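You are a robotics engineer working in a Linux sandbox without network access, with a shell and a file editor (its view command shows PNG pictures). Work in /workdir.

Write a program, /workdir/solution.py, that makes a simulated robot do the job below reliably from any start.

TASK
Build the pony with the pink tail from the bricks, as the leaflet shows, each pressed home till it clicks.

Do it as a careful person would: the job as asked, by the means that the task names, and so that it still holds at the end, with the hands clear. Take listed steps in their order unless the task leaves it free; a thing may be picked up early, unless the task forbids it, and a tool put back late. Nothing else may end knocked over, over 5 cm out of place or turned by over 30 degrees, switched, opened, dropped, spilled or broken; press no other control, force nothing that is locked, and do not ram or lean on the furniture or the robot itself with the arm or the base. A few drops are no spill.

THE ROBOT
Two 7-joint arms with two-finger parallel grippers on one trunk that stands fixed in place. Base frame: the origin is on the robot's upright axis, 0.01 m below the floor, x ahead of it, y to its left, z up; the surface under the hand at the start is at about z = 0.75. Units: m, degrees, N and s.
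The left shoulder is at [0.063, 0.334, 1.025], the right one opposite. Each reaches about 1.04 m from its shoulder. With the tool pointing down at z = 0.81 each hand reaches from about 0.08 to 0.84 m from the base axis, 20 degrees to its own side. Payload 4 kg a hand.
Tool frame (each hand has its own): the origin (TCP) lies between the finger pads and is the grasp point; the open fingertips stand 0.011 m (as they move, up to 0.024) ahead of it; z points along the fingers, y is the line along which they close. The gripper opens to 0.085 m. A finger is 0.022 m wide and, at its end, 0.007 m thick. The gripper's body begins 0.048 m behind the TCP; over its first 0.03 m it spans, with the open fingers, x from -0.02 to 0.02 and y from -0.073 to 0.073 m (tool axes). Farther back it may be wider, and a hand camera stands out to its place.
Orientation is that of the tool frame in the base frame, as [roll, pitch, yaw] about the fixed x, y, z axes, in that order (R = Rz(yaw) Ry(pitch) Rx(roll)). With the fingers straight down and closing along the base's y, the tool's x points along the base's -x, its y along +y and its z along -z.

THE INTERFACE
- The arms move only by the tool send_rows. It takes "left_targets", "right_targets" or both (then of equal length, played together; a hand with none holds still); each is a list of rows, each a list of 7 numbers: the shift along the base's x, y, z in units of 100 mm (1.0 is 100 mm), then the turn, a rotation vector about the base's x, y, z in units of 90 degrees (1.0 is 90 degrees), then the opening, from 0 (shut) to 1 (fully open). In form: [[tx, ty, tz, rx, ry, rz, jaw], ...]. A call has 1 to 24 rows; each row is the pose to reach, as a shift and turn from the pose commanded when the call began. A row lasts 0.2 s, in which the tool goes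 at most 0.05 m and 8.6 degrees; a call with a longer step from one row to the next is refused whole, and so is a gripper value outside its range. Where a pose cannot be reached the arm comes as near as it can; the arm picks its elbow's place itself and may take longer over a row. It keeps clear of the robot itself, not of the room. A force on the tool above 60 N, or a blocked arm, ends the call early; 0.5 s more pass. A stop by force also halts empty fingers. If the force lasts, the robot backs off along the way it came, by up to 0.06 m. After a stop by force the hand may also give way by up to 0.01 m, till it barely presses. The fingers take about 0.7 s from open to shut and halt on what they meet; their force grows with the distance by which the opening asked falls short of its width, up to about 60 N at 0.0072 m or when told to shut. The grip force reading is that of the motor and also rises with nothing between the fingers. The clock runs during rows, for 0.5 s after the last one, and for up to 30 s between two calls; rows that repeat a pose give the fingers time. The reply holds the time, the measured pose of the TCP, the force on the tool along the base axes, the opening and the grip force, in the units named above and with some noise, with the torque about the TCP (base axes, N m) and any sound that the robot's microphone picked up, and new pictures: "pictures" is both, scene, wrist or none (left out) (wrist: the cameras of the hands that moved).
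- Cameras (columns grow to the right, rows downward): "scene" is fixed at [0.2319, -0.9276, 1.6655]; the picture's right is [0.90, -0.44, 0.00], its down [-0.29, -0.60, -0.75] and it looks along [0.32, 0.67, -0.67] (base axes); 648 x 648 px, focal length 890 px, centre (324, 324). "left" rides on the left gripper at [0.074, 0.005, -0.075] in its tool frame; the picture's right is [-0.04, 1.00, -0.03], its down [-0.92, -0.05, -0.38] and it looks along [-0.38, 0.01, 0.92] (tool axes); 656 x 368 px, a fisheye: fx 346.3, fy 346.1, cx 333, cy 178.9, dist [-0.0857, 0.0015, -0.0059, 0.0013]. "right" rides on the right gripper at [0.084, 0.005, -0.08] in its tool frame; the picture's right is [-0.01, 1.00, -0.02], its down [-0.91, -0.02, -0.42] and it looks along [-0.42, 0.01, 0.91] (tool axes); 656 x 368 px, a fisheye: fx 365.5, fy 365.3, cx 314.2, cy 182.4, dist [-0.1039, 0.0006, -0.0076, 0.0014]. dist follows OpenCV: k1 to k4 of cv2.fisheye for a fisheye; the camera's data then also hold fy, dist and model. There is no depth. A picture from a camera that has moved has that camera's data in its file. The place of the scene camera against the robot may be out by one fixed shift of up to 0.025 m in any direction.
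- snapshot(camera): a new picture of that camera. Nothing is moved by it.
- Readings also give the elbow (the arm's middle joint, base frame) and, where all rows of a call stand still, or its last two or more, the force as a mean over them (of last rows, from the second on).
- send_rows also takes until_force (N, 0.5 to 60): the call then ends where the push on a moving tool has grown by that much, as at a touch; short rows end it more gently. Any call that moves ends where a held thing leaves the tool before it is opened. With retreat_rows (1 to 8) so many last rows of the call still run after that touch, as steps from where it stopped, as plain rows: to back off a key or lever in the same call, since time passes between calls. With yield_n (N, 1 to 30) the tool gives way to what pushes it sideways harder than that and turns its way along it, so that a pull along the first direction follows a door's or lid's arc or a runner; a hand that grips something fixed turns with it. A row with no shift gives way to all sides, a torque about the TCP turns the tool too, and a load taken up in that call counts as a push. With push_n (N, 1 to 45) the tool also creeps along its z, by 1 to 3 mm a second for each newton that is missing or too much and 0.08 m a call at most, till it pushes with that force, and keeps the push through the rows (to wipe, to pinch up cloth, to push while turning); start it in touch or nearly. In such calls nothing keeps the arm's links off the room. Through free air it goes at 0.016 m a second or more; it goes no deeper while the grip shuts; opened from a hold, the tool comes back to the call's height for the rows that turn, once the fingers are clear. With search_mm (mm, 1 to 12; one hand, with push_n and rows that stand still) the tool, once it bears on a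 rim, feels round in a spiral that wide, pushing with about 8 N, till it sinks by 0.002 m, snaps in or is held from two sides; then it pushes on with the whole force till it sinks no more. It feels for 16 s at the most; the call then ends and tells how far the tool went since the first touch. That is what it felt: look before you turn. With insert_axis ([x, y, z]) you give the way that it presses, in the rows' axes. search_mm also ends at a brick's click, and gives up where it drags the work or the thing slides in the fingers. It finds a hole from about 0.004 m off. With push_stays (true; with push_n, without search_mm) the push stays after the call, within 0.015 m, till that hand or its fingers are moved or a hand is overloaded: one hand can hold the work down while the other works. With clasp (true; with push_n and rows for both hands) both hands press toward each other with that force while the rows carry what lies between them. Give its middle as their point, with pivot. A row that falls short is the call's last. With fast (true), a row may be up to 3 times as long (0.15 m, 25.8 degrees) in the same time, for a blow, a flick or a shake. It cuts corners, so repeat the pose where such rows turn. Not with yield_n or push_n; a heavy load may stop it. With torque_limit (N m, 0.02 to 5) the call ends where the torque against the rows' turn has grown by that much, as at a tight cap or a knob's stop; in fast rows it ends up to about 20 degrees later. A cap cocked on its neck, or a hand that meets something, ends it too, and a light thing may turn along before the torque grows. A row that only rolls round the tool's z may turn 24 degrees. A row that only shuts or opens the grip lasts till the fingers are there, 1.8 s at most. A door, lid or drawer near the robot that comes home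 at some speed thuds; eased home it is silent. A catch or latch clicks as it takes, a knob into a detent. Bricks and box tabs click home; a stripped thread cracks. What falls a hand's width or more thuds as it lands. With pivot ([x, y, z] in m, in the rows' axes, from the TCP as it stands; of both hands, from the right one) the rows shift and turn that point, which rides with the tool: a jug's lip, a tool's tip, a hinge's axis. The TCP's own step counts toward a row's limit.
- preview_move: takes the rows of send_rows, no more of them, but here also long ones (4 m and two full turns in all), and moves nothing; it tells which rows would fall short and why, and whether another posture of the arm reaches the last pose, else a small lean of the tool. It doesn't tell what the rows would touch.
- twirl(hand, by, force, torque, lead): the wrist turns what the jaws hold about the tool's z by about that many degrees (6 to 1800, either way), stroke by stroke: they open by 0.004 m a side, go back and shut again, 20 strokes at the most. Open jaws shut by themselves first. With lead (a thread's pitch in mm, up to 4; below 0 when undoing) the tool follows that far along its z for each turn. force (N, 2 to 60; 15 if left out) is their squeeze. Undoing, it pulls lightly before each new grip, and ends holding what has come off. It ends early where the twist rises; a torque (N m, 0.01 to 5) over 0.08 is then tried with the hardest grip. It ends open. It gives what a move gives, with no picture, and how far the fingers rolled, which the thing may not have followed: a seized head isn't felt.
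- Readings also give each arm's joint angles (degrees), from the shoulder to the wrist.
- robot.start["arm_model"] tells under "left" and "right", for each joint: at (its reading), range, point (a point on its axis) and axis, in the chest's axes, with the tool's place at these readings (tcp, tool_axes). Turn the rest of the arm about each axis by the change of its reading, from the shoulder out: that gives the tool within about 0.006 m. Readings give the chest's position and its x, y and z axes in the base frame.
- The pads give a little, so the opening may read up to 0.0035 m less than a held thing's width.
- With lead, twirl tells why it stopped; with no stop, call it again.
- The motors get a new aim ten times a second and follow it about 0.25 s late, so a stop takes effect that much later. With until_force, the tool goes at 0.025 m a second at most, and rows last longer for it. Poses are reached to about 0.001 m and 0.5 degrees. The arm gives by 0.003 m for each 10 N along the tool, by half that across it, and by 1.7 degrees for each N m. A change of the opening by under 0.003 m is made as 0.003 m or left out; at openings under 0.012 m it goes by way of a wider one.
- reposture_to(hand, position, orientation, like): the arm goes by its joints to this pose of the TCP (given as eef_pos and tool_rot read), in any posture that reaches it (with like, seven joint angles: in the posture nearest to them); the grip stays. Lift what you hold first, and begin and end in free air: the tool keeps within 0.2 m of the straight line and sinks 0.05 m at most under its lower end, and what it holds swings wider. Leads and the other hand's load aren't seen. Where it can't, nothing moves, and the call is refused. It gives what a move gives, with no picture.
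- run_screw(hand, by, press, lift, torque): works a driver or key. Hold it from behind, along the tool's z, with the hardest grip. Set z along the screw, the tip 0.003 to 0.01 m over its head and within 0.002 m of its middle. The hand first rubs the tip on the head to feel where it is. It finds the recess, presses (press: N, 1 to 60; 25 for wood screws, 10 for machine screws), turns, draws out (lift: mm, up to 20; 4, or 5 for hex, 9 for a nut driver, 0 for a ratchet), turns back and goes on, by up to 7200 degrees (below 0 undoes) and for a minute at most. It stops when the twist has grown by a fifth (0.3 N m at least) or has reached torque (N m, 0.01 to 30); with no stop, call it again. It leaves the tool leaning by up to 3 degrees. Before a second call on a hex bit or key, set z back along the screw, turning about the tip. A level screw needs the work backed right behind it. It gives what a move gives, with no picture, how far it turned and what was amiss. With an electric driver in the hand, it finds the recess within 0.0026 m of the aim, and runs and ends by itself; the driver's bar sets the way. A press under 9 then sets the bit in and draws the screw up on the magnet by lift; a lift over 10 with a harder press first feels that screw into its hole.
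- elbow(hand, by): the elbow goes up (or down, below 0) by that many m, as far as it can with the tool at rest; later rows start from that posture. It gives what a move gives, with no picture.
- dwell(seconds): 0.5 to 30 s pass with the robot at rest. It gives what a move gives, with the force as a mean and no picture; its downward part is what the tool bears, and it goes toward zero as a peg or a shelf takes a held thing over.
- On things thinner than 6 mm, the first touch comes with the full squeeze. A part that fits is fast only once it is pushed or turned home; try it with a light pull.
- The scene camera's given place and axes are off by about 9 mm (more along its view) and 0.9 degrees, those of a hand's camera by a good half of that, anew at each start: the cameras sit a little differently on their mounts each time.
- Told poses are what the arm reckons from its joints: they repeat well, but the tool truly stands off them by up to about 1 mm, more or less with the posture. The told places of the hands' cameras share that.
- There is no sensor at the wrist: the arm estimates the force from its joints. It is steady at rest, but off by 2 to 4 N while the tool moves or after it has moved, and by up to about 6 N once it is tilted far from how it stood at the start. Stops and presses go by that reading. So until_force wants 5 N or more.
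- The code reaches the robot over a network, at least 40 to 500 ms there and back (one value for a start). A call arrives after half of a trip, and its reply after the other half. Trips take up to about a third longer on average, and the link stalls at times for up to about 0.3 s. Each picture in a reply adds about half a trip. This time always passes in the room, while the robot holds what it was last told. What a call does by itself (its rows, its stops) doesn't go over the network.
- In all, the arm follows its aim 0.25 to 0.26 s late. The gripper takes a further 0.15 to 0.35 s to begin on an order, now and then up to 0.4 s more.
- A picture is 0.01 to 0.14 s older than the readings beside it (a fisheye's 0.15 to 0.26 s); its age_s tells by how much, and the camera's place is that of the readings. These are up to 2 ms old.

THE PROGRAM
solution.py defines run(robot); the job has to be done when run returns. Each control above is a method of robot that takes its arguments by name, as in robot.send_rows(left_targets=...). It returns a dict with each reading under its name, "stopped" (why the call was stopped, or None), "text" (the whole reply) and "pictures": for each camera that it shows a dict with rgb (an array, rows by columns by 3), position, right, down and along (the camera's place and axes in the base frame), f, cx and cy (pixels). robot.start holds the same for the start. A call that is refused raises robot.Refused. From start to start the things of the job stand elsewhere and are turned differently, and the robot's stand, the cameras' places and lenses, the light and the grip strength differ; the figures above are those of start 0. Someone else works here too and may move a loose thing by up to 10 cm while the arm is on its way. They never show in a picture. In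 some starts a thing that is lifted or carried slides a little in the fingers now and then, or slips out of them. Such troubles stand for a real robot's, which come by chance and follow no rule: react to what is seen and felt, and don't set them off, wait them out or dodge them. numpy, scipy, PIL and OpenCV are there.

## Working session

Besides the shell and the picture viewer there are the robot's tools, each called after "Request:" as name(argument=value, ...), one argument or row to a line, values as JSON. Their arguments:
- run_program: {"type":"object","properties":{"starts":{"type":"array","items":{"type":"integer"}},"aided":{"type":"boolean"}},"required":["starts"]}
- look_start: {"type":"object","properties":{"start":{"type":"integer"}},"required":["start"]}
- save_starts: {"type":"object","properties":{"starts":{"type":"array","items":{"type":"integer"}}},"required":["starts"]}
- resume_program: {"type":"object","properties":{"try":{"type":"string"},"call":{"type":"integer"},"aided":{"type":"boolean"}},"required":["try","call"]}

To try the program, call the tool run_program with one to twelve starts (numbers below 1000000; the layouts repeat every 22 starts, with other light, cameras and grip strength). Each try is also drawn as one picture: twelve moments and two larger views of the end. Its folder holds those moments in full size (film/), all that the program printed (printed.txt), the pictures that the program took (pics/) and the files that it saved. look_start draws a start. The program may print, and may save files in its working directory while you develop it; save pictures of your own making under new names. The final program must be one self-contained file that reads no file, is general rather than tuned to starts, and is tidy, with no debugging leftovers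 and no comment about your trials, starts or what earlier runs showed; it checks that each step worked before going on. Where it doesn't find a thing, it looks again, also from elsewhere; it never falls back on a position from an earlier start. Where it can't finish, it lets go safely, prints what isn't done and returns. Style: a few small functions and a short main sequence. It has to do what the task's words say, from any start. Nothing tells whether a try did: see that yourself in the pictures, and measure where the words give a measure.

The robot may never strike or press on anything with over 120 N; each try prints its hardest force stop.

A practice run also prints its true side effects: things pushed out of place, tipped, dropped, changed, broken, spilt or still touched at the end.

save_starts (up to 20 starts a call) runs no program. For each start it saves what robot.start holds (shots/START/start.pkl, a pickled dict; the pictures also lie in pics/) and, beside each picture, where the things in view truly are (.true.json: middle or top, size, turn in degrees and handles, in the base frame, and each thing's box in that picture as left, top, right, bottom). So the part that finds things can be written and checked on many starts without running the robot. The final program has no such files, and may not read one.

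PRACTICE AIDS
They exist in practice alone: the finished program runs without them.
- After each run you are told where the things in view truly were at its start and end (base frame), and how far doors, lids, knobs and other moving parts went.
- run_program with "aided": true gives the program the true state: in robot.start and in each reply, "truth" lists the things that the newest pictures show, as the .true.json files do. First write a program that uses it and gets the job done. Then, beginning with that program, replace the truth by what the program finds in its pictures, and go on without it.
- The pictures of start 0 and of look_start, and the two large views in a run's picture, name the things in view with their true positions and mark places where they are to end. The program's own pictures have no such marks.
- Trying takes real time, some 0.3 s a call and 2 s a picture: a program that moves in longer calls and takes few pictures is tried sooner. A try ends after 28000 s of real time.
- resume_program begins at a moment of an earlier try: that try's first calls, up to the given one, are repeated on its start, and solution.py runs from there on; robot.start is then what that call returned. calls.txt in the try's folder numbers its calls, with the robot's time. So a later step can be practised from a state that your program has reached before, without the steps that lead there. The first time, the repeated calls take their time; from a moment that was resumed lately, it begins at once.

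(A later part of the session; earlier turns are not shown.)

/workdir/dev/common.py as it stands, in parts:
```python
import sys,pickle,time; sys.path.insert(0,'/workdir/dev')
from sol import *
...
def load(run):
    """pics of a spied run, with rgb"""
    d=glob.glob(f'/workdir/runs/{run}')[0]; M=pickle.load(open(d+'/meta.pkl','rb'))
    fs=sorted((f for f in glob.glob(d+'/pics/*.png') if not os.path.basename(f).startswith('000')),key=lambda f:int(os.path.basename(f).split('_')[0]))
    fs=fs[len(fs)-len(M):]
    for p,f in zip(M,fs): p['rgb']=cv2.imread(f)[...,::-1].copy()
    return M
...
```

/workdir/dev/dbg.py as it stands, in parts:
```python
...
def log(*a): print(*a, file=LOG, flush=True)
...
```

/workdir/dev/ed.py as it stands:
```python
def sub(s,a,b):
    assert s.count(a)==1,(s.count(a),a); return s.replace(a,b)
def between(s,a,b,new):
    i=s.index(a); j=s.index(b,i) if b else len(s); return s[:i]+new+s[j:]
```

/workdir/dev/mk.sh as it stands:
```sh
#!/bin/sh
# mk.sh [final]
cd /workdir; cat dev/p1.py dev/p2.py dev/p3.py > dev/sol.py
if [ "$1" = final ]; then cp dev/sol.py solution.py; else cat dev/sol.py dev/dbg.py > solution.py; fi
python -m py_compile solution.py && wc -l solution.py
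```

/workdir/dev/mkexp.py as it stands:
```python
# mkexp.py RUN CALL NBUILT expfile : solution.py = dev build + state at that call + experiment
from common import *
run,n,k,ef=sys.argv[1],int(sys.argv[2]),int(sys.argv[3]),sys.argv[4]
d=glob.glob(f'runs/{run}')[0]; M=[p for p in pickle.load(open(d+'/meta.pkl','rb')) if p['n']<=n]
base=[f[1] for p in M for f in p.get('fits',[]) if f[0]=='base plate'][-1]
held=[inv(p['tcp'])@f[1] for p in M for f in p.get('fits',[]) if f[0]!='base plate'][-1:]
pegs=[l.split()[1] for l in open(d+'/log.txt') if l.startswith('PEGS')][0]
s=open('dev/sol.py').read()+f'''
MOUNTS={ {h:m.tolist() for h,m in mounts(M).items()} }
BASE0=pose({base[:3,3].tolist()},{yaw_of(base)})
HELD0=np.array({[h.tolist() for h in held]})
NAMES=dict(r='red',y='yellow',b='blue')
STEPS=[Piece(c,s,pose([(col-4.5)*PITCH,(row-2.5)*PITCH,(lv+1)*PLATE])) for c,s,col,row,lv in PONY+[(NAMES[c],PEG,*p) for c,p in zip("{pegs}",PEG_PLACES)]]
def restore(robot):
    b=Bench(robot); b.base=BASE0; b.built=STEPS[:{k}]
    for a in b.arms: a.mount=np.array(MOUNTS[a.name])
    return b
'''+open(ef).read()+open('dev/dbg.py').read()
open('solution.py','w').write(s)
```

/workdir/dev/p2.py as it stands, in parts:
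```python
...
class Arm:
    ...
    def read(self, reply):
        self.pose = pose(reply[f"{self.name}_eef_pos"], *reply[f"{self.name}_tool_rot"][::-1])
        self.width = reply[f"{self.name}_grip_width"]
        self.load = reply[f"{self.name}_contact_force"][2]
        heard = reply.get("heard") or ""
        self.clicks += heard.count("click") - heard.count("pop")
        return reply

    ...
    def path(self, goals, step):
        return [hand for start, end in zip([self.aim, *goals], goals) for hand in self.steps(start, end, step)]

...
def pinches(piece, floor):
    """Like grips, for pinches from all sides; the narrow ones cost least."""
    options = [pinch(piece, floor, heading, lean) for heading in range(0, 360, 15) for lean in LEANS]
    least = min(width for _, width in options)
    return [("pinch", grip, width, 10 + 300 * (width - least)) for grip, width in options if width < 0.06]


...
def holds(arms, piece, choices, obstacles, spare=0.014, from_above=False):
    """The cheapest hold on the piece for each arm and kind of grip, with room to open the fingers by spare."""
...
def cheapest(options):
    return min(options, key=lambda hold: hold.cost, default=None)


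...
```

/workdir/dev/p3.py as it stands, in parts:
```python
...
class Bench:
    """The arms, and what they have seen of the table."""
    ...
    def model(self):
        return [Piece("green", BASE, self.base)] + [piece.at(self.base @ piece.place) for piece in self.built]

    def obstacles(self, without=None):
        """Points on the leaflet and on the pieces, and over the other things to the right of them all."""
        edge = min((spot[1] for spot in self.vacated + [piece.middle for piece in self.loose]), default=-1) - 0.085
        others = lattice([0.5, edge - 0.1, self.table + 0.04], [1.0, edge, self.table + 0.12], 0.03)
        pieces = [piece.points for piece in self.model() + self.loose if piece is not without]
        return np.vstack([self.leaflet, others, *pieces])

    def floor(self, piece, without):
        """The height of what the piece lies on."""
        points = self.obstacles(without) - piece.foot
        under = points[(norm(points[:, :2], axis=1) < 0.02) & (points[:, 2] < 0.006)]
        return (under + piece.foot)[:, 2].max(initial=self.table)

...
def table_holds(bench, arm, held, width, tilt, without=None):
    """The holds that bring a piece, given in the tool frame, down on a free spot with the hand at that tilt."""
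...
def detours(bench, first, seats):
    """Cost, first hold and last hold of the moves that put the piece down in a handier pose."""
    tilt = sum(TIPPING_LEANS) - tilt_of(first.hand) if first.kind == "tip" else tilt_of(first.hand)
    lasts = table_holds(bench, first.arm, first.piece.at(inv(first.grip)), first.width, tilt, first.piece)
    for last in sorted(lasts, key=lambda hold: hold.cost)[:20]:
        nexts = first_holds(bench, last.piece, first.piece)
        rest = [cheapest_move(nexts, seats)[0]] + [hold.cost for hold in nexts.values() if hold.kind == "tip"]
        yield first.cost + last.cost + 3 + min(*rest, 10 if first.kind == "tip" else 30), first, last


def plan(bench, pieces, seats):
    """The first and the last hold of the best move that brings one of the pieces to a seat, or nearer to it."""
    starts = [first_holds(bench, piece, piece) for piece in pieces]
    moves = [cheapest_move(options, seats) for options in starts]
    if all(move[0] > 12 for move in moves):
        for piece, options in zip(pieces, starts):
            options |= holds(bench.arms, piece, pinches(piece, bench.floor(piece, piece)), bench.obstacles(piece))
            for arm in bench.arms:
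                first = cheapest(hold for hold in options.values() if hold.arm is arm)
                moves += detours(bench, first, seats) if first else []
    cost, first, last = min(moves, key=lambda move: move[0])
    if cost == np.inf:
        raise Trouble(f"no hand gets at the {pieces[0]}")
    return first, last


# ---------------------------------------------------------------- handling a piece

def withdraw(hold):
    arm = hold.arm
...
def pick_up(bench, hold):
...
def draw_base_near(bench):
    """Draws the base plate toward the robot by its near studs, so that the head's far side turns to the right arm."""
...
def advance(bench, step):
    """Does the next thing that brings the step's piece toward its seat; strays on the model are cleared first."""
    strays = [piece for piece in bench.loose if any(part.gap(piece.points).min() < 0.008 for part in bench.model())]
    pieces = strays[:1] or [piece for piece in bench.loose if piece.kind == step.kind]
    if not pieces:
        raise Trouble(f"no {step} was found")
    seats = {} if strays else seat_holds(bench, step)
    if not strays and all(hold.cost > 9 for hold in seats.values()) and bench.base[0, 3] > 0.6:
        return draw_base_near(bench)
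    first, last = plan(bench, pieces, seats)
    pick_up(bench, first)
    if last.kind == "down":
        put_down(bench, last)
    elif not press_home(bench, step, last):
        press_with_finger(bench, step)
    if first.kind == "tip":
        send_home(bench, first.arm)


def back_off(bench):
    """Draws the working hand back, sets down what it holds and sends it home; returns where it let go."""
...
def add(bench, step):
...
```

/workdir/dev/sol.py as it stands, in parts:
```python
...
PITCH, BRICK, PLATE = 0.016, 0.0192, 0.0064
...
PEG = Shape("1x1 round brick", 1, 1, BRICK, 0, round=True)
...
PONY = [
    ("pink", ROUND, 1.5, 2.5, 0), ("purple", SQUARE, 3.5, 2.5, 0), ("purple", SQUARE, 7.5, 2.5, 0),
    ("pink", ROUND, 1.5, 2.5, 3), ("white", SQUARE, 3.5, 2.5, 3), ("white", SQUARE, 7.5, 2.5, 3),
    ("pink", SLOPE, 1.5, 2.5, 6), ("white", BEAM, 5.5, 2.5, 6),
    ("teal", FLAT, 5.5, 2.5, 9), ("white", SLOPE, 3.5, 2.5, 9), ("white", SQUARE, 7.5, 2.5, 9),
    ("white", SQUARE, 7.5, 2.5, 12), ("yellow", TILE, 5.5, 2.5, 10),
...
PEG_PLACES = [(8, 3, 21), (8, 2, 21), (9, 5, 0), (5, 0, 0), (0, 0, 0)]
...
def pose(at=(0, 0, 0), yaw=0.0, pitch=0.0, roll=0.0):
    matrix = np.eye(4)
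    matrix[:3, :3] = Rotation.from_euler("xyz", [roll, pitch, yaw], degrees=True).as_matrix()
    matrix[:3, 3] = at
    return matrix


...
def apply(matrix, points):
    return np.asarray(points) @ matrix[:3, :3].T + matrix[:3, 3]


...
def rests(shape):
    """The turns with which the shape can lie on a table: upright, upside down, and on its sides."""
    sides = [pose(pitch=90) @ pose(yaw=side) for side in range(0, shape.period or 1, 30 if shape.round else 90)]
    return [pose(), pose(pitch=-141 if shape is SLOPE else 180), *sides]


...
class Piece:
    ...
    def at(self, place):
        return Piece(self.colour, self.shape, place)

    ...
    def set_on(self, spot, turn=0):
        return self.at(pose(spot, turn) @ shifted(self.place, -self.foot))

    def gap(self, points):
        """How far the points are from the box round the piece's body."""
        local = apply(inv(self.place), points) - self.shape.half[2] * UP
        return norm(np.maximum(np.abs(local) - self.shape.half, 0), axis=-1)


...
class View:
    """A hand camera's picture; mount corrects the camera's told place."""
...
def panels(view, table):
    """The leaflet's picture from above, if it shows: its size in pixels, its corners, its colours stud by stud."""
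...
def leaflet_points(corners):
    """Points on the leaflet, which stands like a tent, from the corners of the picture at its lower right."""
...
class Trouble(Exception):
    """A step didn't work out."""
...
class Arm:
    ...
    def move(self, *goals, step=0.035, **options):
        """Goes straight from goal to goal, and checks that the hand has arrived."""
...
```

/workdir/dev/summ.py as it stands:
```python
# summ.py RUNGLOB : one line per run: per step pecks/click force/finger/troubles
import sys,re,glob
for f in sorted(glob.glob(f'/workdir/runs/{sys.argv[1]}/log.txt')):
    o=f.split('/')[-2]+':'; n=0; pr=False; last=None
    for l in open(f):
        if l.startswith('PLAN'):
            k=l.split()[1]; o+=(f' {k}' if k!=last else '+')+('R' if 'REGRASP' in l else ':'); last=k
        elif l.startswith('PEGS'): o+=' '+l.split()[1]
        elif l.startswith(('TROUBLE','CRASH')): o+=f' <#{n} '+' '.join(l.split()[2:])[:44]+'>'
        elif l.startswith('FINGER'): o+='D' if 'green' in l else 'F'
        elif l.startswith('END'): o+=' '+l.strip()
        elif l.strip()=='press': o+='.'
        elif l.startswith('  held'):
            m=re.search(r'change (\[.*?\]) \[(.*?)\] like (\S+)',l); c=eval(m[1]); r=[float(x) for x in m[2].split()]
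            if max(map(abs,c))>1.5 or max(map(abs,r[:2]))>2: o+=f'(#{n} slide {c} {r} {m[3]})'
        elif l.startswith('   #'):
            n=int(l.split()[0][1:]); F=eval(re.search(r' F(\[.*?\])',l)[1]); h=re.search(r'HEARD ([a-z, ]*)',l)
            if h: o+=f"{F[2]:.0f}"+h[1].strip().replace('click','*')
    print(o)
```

```bash
cd /workdir && time python dev/t_plan.py 0.3 | sed 's/ [0-9]*:</ </g'
```

```text
0 12s <2x21>lT-30>rT-30>r26:3 <2x21>rP18>rT60>rT-30>r18:2 <2x63>rP18>rT60>lT60>r18:2 <slo2>rP18>rT60>r18:2 <1x11>rP-0>lT60>lT-30>l18:1
1 17s <2x22>lT-30>r34:3 <rou4>rT-30>r26:2 <2x21>lT60>rT60>r18:2 <slo3>lT-30>l18:2 <2x22>rT60>r18:1 <til2>lT60>r26:2 <2x33>rP34>rT60>l18:2 <1x12>lP34>lT-30>r34:8 <1x11>rT60>rT-30>r26:2 <1x11>rT60>rT-30>l18:2
2 9s <rou1>lP26>lP34>rP34>rT60>rP18>rT-30>r34:3 <2x21>lP26>lP26>lP26>lP26>lP26>lP26>lP26>lP26>lP26>LOOP <2x62>lT60>r18:1
3 12s <rou1>lT-30>rT-30>r34:3 <2x21>rT-30>lT-30>r18:2 <2x61>rP18>rT60>rT-30>r18:2 <pla2>lT-30>r18:3 <slo4>rP18>lT60>r26:2 <2x22>lT60>r26:2 <slo4>rP18>rT60>r18:4 <1x12>lP18>lT-30>l18:1
4 9s <rou2>lT-30>l26:2 <til2>rP18>lT60>l26:3 <2x31>lP34>rT60>lT60>r26:1 <1x12>rP18>rT60>r26:1 <1x11>DrT60>lT60>r34:8
5 10s <rou4>rP18>lT-30>r26:2 <2x21>lT-30>rT-30>r18:2 <2x62>rP18>lT-30>r18:1 <slo4>rP10>lT60>r26:2 <2x21>rP18>lT60>lT60>l26:2 <slo4>lT60>r18:2 <1x11>lT60>rT60>l26:2
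6 11s <slo4>lP26>rT60>l26:2 <2x21>rP18>lT60>lT-30>l34:3 <til2>rP26>lT60>l34:3 <1x11>rT60>rT60>r18:1 <1x11>lP26>lT60>lT-30>l18:1
7 9s <rou1>rP18>rT60>rT-30>r18:2 <2x21>lP34>rT60>rT-30>r18:1 <2x22>lP18>rT-30>r18:2 <til1>rP26>lT60>lT-30>r18:2 <slo2>rP34>lT60>r18:2
8 9s <pla2>lP18>lT60>l18:2 <2x21>lP18>lT-30>lT-30>l26:2 <2x31>lT60>lT-30>r18:2 <1x12>FAIL[([0.71, -0.04], 49)] <1x12>rT60>r26:2
9 19s <2x21>lP26>lT60>rT60>r26:3 <2x22>rT-30>r34:3 <2x62>rP10>rT60>r18:2 <til2>lT-30>r18:2 <2x32>rP26>rT-30>r18:1 <slo1>rP18>rP18>rP18>rP18>rP18>rP18>rP18>rP18>rP18>LOOP <1x11>rT-30>rP34>rP26>rP26>rP26>rP26>rP26>rP26>rP26>LOOP
10 17s <2x22>rT-30>l26:3 <2x22>lT60>l26:3 <2x21>lT60>lT-30>l18:1 <slo2>lP34>rT60>l18:1 <2x63>lP18>lT60>rT60>l18:1 <til1>lT60>lT60>l18:2 <2x33>rP10>lT-30>r18:1 <1x11>rP34>rT60>rT-30>r26:1 <1x11>rP42>rT60>lT60>r26:2
11 16s <rou4>lP18>lP18>lT60>r34:3 <2x21>rT-30>lP18>rT-30>l26:3 <2x21>rT-30>rT-30>l18:1 <2x62>lT-30>l18:1 <pla1>rP26>lT60>lT-30>l18:2 <slo2>lP18>lT-30>l18:1 <2x21>lT60>lT-30>l26:2 <2x22>lP26>rT60>r18:1 <til2>lP18>rT60>l18:2 <2x31>lT60>lT60>l26:2 <1x11>DDDlT60>lT60>r34:9
12 13s <rou4>lP34>rT60>r34:3 <2x22>lP18>rT-30>l26:3 <2x22>rP18>rT-30>r34:3 <2x61>lP18>rT60>rT-30>l18:1 <slo5>lP50>lT60>l26:1 <1x11>rT60>lT60>l26:2
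13 8s <rou1>lP26>lT60>lT-30>r34:3 <2x21>rT60>rT-30>r34:2 <pla2>lP18>lT60>r26:2 <2x22>lP26>rT60>l18:1 <1x12>rT60>l26:1 <1x12>lT-30>l18:2
14 6s <2x21>lP18>rT60>rT-30>r18:1 <til2>lP18>lT-30>l34:4 <1x11>rP34>lT60>lT-30>r18:2
15 9s <rou2>rP18>lT60>r18:2 <pla2>rP18>lT-30>r18:2 <1x11>rT60>rP26>lT60>r42:5 <1x12>rT60>l26:2
16 9s <2x22>rP26>rT-30>r26:3 <2x21>rP18>lT60>rT60>r26:3 <slo5>lP34>rT-30>r26:3 <2x21>rT60>rT-30>r26:2 <til2>lP18>rT60>r26:3 <1x12>rT60>l26:2
17 12s <2x21>lP18>rT60>rT-30>r34:4 <2x22>rT-30>r26:3 <rou3>rP18>lT60>r34:3 <2x22>rT-30>r26:2 <slo3>lT60>r34:3 <1x12>rP26>rP18>rP18>rP18>rP18>rP18>rP18>rP18>rP18>LOOP
18 10s <2x21>rP26>rT60>rT-30>r34:3 <2x21>rP26>rT60>rT-30>l26:2 <2x21>lT60>lT-30>r18:1 <2x31>lT60>lT-30>r18:2 <1x12>lP26>rT60>r18:1 <1x11>lT60>lT-30>r18:2
19 7s <2x22>lP10>lT60>l34:4 <slo1>lP26>rT60>l42:6
20 11s <rou2>lP34>rT-30>r34:3 <2x21>rP10>rT60>rT-30>r18:2 <slo4>rP26>rT60>l18:1 <2x21>rP42>rT60>lT60>l34:2 <til2>lT60>l26:2 <slo3>rP26>rT60>l34:3 <1x12>lP42>rT60>r26:1 <1x12>lP18>rT60>r26:2
21 20s <rou2>rP34>rT60>l18:1 <2x22>rP10>rT60>r18:2 <2x63>lP26>lT60>rT60>l26:1 <pla1>lT60>lT60>l26:2 <2x22>lP34>rT60>l34:2 <1x12>lP26>lP18>lP18>lP18>lP18>lP18>lP18>lP18>lP18>LOOP <1x12>rP18>rP26>rP26>rP26>rP26>rP26>rP26>rP26>rP26>LOOP
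real	2m15.562s
user	4m4.622s
sys	0m6.673s
```

```bash
cd /workdir && cat > /tmp/e.py <<'EOF'
import sys; sys.path.insert(0,'/workdir/dev')
from ed import *
s=open('dev/p3.py').read()
s=between(s,'    lasts = table_holds','        nexts =','''    for last in table_holds(bench, first.arm, first.piece.at(inv(first.grip)), first.width, tilt, first.piece):
''')
open('dev/p3.py','w').write(s)
s=open('dev/p2.py').read()
s=sub(s,'10 + 300 *','15 + 300 *')
open('dev/p2.py','w').write(s)
EOF
python /tmp/e.py && dev/mk.sh && cat > dev/t_map.py <<'EOF'
from common import *
from multiprocessing import Pool
class R: start=pickle.load(open('shots/0/start.pkl','rb'))
L=pickle.load(open('data/layouts.pkl','rb'))
def job(a):
    s,n=a; base,P,corners,cols=L[s]; b=Bench(R); b.base=base; rng=np.random.default_rng(s); b.leaflet=leaflet_points(corners)
    S=[Piece(c,sh,pose([(col - 4.5) * PITCH, (row - 2.5) * PITCH, (lev + 1) * PLATE])) for c,sh,col,row,lev in PONY+[(c,PEG,*p) for c,p in zip(cols,PEG_PLACES)]]
    b.built=S[:n]; st=S[n]; rows=[f'{s} {n} {st.shape.name}'[:13].ljust(13)]
    for v in (0.11,0.09,0.07,0.038,0,-0.038,-0.07):
        r=''
        for u in np.arange(-6,7)*0.02:
            on=abs(v)<0.048 and abs(u)<0.08; ch=' '
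            for _ in range(8):
                q=st.at(rests(st.shape)[2 if st.shape is PEG else rng.integers(3)]).set_on(apply(base,[u,v,0.0106*on]),rng.uniform(0,360))
                if min(p.gap(q.points).min() for p in b.model())>0 and norm((b.leaflet-q.middle)[:,:2],axis=1).min()>0.012:
                    h=cheapest(holds(b.arms,q,pinches(q,b.floor(q,None)),b.obstacles(),*([float(sys.argv[1])] if sys.argv[1:] else [])).values()); ch='X' if not h else '.' if h.cost<21 else 'o'; break
            r+=ch
        rows.append(r)
    return rows
if __name__=='__main__':
    for s in (8,3,16):
        for rows in zip(*Pool(2).map(job,[(s,n) for n in (0,4,10,11,14,15,19)])): print('|'.join(rows))
EOF
time python dev/t_map.py
```

```text
1420 solution.py
8 0 round bri|8 4 2x2 brick|8 10 2x2 bric|8 11 2x2 bric|8 14 slope   |8 15 1x1 roun|8 19 1x1 roun
.............|.............|.............|.............|.............|.............|.............
.............|.............|.............|.............|........o....|.......o.....|.......ooo...
.............|.............|.............|.............|......XXXXo..|.....XXXXXo..|.....XXXXXX..
.. ....... ..|.. ....... ..|.. ooXXXoo ..|.. ooXXXXo ..|.. ooXXXXX ..|.. oXXXXXX ..|.. oXXXXX  ..
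.. ....... ..|..         ..|..         ..|..         ..|..     X   ..|..     X   ..|..     X   ..
.. ....... ..|.. ....... ..|.. ....... ..|.. ....... ..|.. ....... ..|.. ....... ..|.. ..X  X. ..
.............|.............|.............|.............|.............|.............|.............
3 0 round bri|3 4 2x2 brick|3 10 2x2 bric|3 11 2x2 bric|3 14 slope   |3 15 1x1 roun|3 19 1x1 roun
.............|.............|.............|.............|.............|.......o.....|.......o.....
.............|.............|.............|.............|.......oooo..|......oooo...|......ooooo..
.............|.............|...ooo.......|...ooo.......|...oooXXXXX..|....oXXXXXX..|....oXXXXXX..
.. ....... ..|.. ....... ..|.. oXXXXXo ..|.. oXXXXXX ..|.. oXXXXXX ..|.. XXXXXXX ..|.. XXXXXX  ..
.. ....... ..|..     .   ..|..     X   ..|..     X   ..|..     X   ..|..     X   ..|..     X   ..
.. ....... ..|.. ....... ..|.. ....... ..|.. ....... ..|.. ....... ..|.. ....... ..|.. ..o  X. ..
.............|.............|.............|.............|.............|.............|.............
16 0 round br|16 4 2x2 bric|16 10 2x2 bri|16 11 2x2 bri|16 14 slope  |16 15 1x1 rou|16 19 1x1 rou
          ...|          ...|          ...|          ...|          .o.|          o..|          X..
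     ........|     ........|     oo......|     ooXoo...|     XXXXXo..|     XXXXo...|     XXXXXo..
.............|.............|..oooXXooo...|..oooXXoooo..|o.ooXXXXXXX..|..oooXXXXXX..|..oooXXXXXX..
.. ....... ..|.. ..oo... ..|.. XXXXXXX ..|.. XXXXXXX ..|.o XXXXXXX ..|.o XXXXXXX ..|.o XXXXXX  ..
.. ....... ..|..     .   ..|..     X   ..|..     X   ..|..     X   ..|..     X   ..|..     X   ..
.. ....... ..|.. ....... ..|.. ....... ..|.. ....... ..|.. ....... ..|.. ....... ..|.. ..X  X. ..
.............|.............|.............|.............|.............|.............|.............
real	2m1.911s
user	3m18.086s
sys	0m9.657s
```

```bash
cd /workdir && cat > /tmp/e.py <<'EOF'
import sys; sys.path.insert(0,'/workdir/dev')
from ed import *
s=open('dev/p3.py').read()
s=between(s,'    cost, first, last = min(moves','\n\n# ---------------------------------------------------------------- handling','''    return min(moves, key=lambda move: move[0])[1:]
''')
s=between(s,'    if not strays and all(hold.cost > 9','    pick_up(bench, first)','''    first, last = plan(bench, pieces, seats)
    awkward = not first or (not strays and all(hold.cost > 9 for hold in seats.values()))
    if awkward and bench.base[0, 3] > 0.6:
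        return draw_base_near(bench)
    if not first:
        raise Trouble(f"no hand gets at the {pieces[0]}")
''')
open('dev/p3.py','w').write(s)
s=open('dev/mkexp.py').read()
s=sub(s,"s=open('dev/sol.py')","""corners=[f for p in load(run)[12:17] for f in panels(View(p,p['mount']),base[2,3])][-1][1]
import re
vac=[(np.array(eval(x))/1000).tolist() for x in re.findall(r'PLAN .*?at(\\[.*?\\])',open(d+'/log.txt').read().split(f'#{n} ')[0])]
s=open('dev/sol.py')""")
s=sub(s,"b.built=STEPS[:{k}]","b.built=STEPS[:{k}]; b.leaflet=leaflet_points(np.array({corners.tolist()})); b.vacated=list(np.array({vac}))")
open('dev/mkexp.py','w').write(s)
EOF
python /tmp/e.py && dev/mk.sh && cat > dev/e4.py <<'EOF'
def run(robot):
    b=restore(robot)
    for st in STEPS[len(b.built):]: add(b,st)
    back_off(b)
EOF
python dev/mkexp.py 020_start14 458 19 dev/e4.py; tail -3 runs/019_start13/calls.txt | cut -c1-150; grep -c . runs/019_start13/calls.txt
```

```text
1420 solution.py
310 700.0 s send_rows
311 702.0 s send_rows
312 703.2 s send_rows
312
```

Request:
resume_program(
  try="020_start14",
  call=458,
)

```text
start 14: the program ran to its end; ended at 1103 s after 94 calls; force stops 0; side effects: none; picture: runs/021_start14/film.png
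truly, at the start (base frame, m): green base plate middle [0.708, -0.04, 0.745], turned -84.0 degrees; purple two-by-two brick middle [0.742, -0.282, 0.751], turned 76.0 degrees; purple two-by-two brick middle [0.776, 0.141, 0.751], turned 116.0 degrees; pink round brick middle [0.846, 0.251, 0.751], turned 116.0 degrees; white two-by-two brick middle [0.605, 0.265, 0.751], turned -49.0 degrees; white two-by-two brick middle [0.81, 0.048, 0.751], turned -79.0 degrees; pink round brick middle [0.854, 0.153, 0.751], turned 107.0 degrees; white two-by-six brick middle [0.625, 0.127, 0.751], turned 86.0 degrees; pink two-by-two sloped brick middle [0.572, -0.111, 0.751], turned -114.0 degrees; white two-by-two sloped brick middle [0.691, -0.394, 0.751], turned -91.0 degrees; teal two-by-two building plate middle [0.784, 0.259, 0.745], turned 107.0 degrees; white two-by-two brick middle [0.823, -0.331, 0.751], turned 57.0 degrees; yellow two-by-two building tile middle [0.728, 0.107, 0.743], turned -87.0 degrees; white two-by-two brick middle [0.56, -0.286, 0.751], turned 109.0 degrees; white two-by-three brick middle [0.573, -0.358, 0.751], turned 33.0 degrees; pink two-by-two sloped brick middle [0.535, -0.167, 0.751], turned -102.0 degrees
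truly, at the end (base frame, m): green base plate middle [0.679, -0.047, 0.745], turned -91.0 degrees; purple two-by-two brick middle [0.679, -0.095, 0.758], turned 89.0 degrees; purple two-by-two brick middle [0.68, -0.031, 0.758], turned -1.0 degrees; pink round brick middle [0.68, 0.001, 0.758], turned 89.0 degrees; white two-by-two brick middle [0.68, -0.031, 0.777], turned -91.0 degrees; white two-by-two brick middle [0.678, -0.095, 0.834], turned -91.0 degrees; pink round brick middle [0.68, 0.001, 0.777], turned -1.0 degrees; white two-by-six brick middle [0.679, -0.063, 0.796], turned 89.0 degrees; pink two-by-two sloped brick middle [0.68, 0.001, 0.796], turned 89.0 degrees; white two-by-two sloped brick middle [0.679, -0.031, 0.815], turned 89.0 degrees; teal two-by-two building plate middle [0.679, -0.063, 0.809], turned -1.0 degrees; white two-by-two brick middle [0.679, -0.095, 0.777], turned 89.0 degrees; yellow two-by-two building tile middle [0.679, -0.063, 0.813], turned 179.0 degrees; white two-by-two brick middle [0.678, -0.095, 0.815], turned 89.0 degrees; white two-by-three brick middle [0.678, -0.103, 0.854], turned 89.0 degrees; pink two-by-two sloped brick middle [0.678, -0.095, 0.873], turned 89.0 degrees
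```

```bash
cd /workdir && python dev/summ.py '021_*'; grep -E 'PLAN|FIND|TROUBLE|CRASH' runs/021_start14/log.txt | head -40; wc -l dev/p1.py dev/p2.py dev/p3.py; cat dev/mk.sh
```

```text
021_start14: 19R+:.7* END 138 s 30 pics
FIND effort 1 4 views 0 s 1 of 1 ['yellow 1x1 round brick [627.0, 79.0, 740.0] [-1. -0. -0.] 0.58']
PLAN 19 yellow 1x1 round brick | left tip az22 tilt60 reach0.484 cost4.7 at[627.0, 79.0, 740.0] up-0.00 -> left down az60 tilt-30 reach0.633 cost5.7 at[612.0, 187.0, 742.0] up1.00 REGRASP 0 s
FIND effort 1 4 views 0 s 0 of 1 []
FIND effort 2 20 views 2 s 1 of 1 ['yellow 1x1 round brick [611.0, 184.0, 740.0] [0. 0. 1.] 0.78']
PLAN 19 yellow 1x1 round brick | left  az-15 tilt18 reach0.470 cost0.3 at[611.0, 184.0, 740.0] up1.00 -> left  az-46 tilt18 reach0.562 cost1.1 at[641.0, 25.0, 746.0] up1.00 final 0 s
  617 dev/p1.py
  284 dev/p2.py
  455 dev/p3.py
 1356 total
#!/bin/sh
# mk.sh [final]
cd /workdir; cat dev/p1.py dev/p2.py dev/p3.py > dev/sol.py
if [ "$1" = final ]; then cp dev/sol.py solution.py; else cat dev/sol.py dev/dbg.py > solution.py; fi
python -m py_compile solution.py && wc -l solution.py
```

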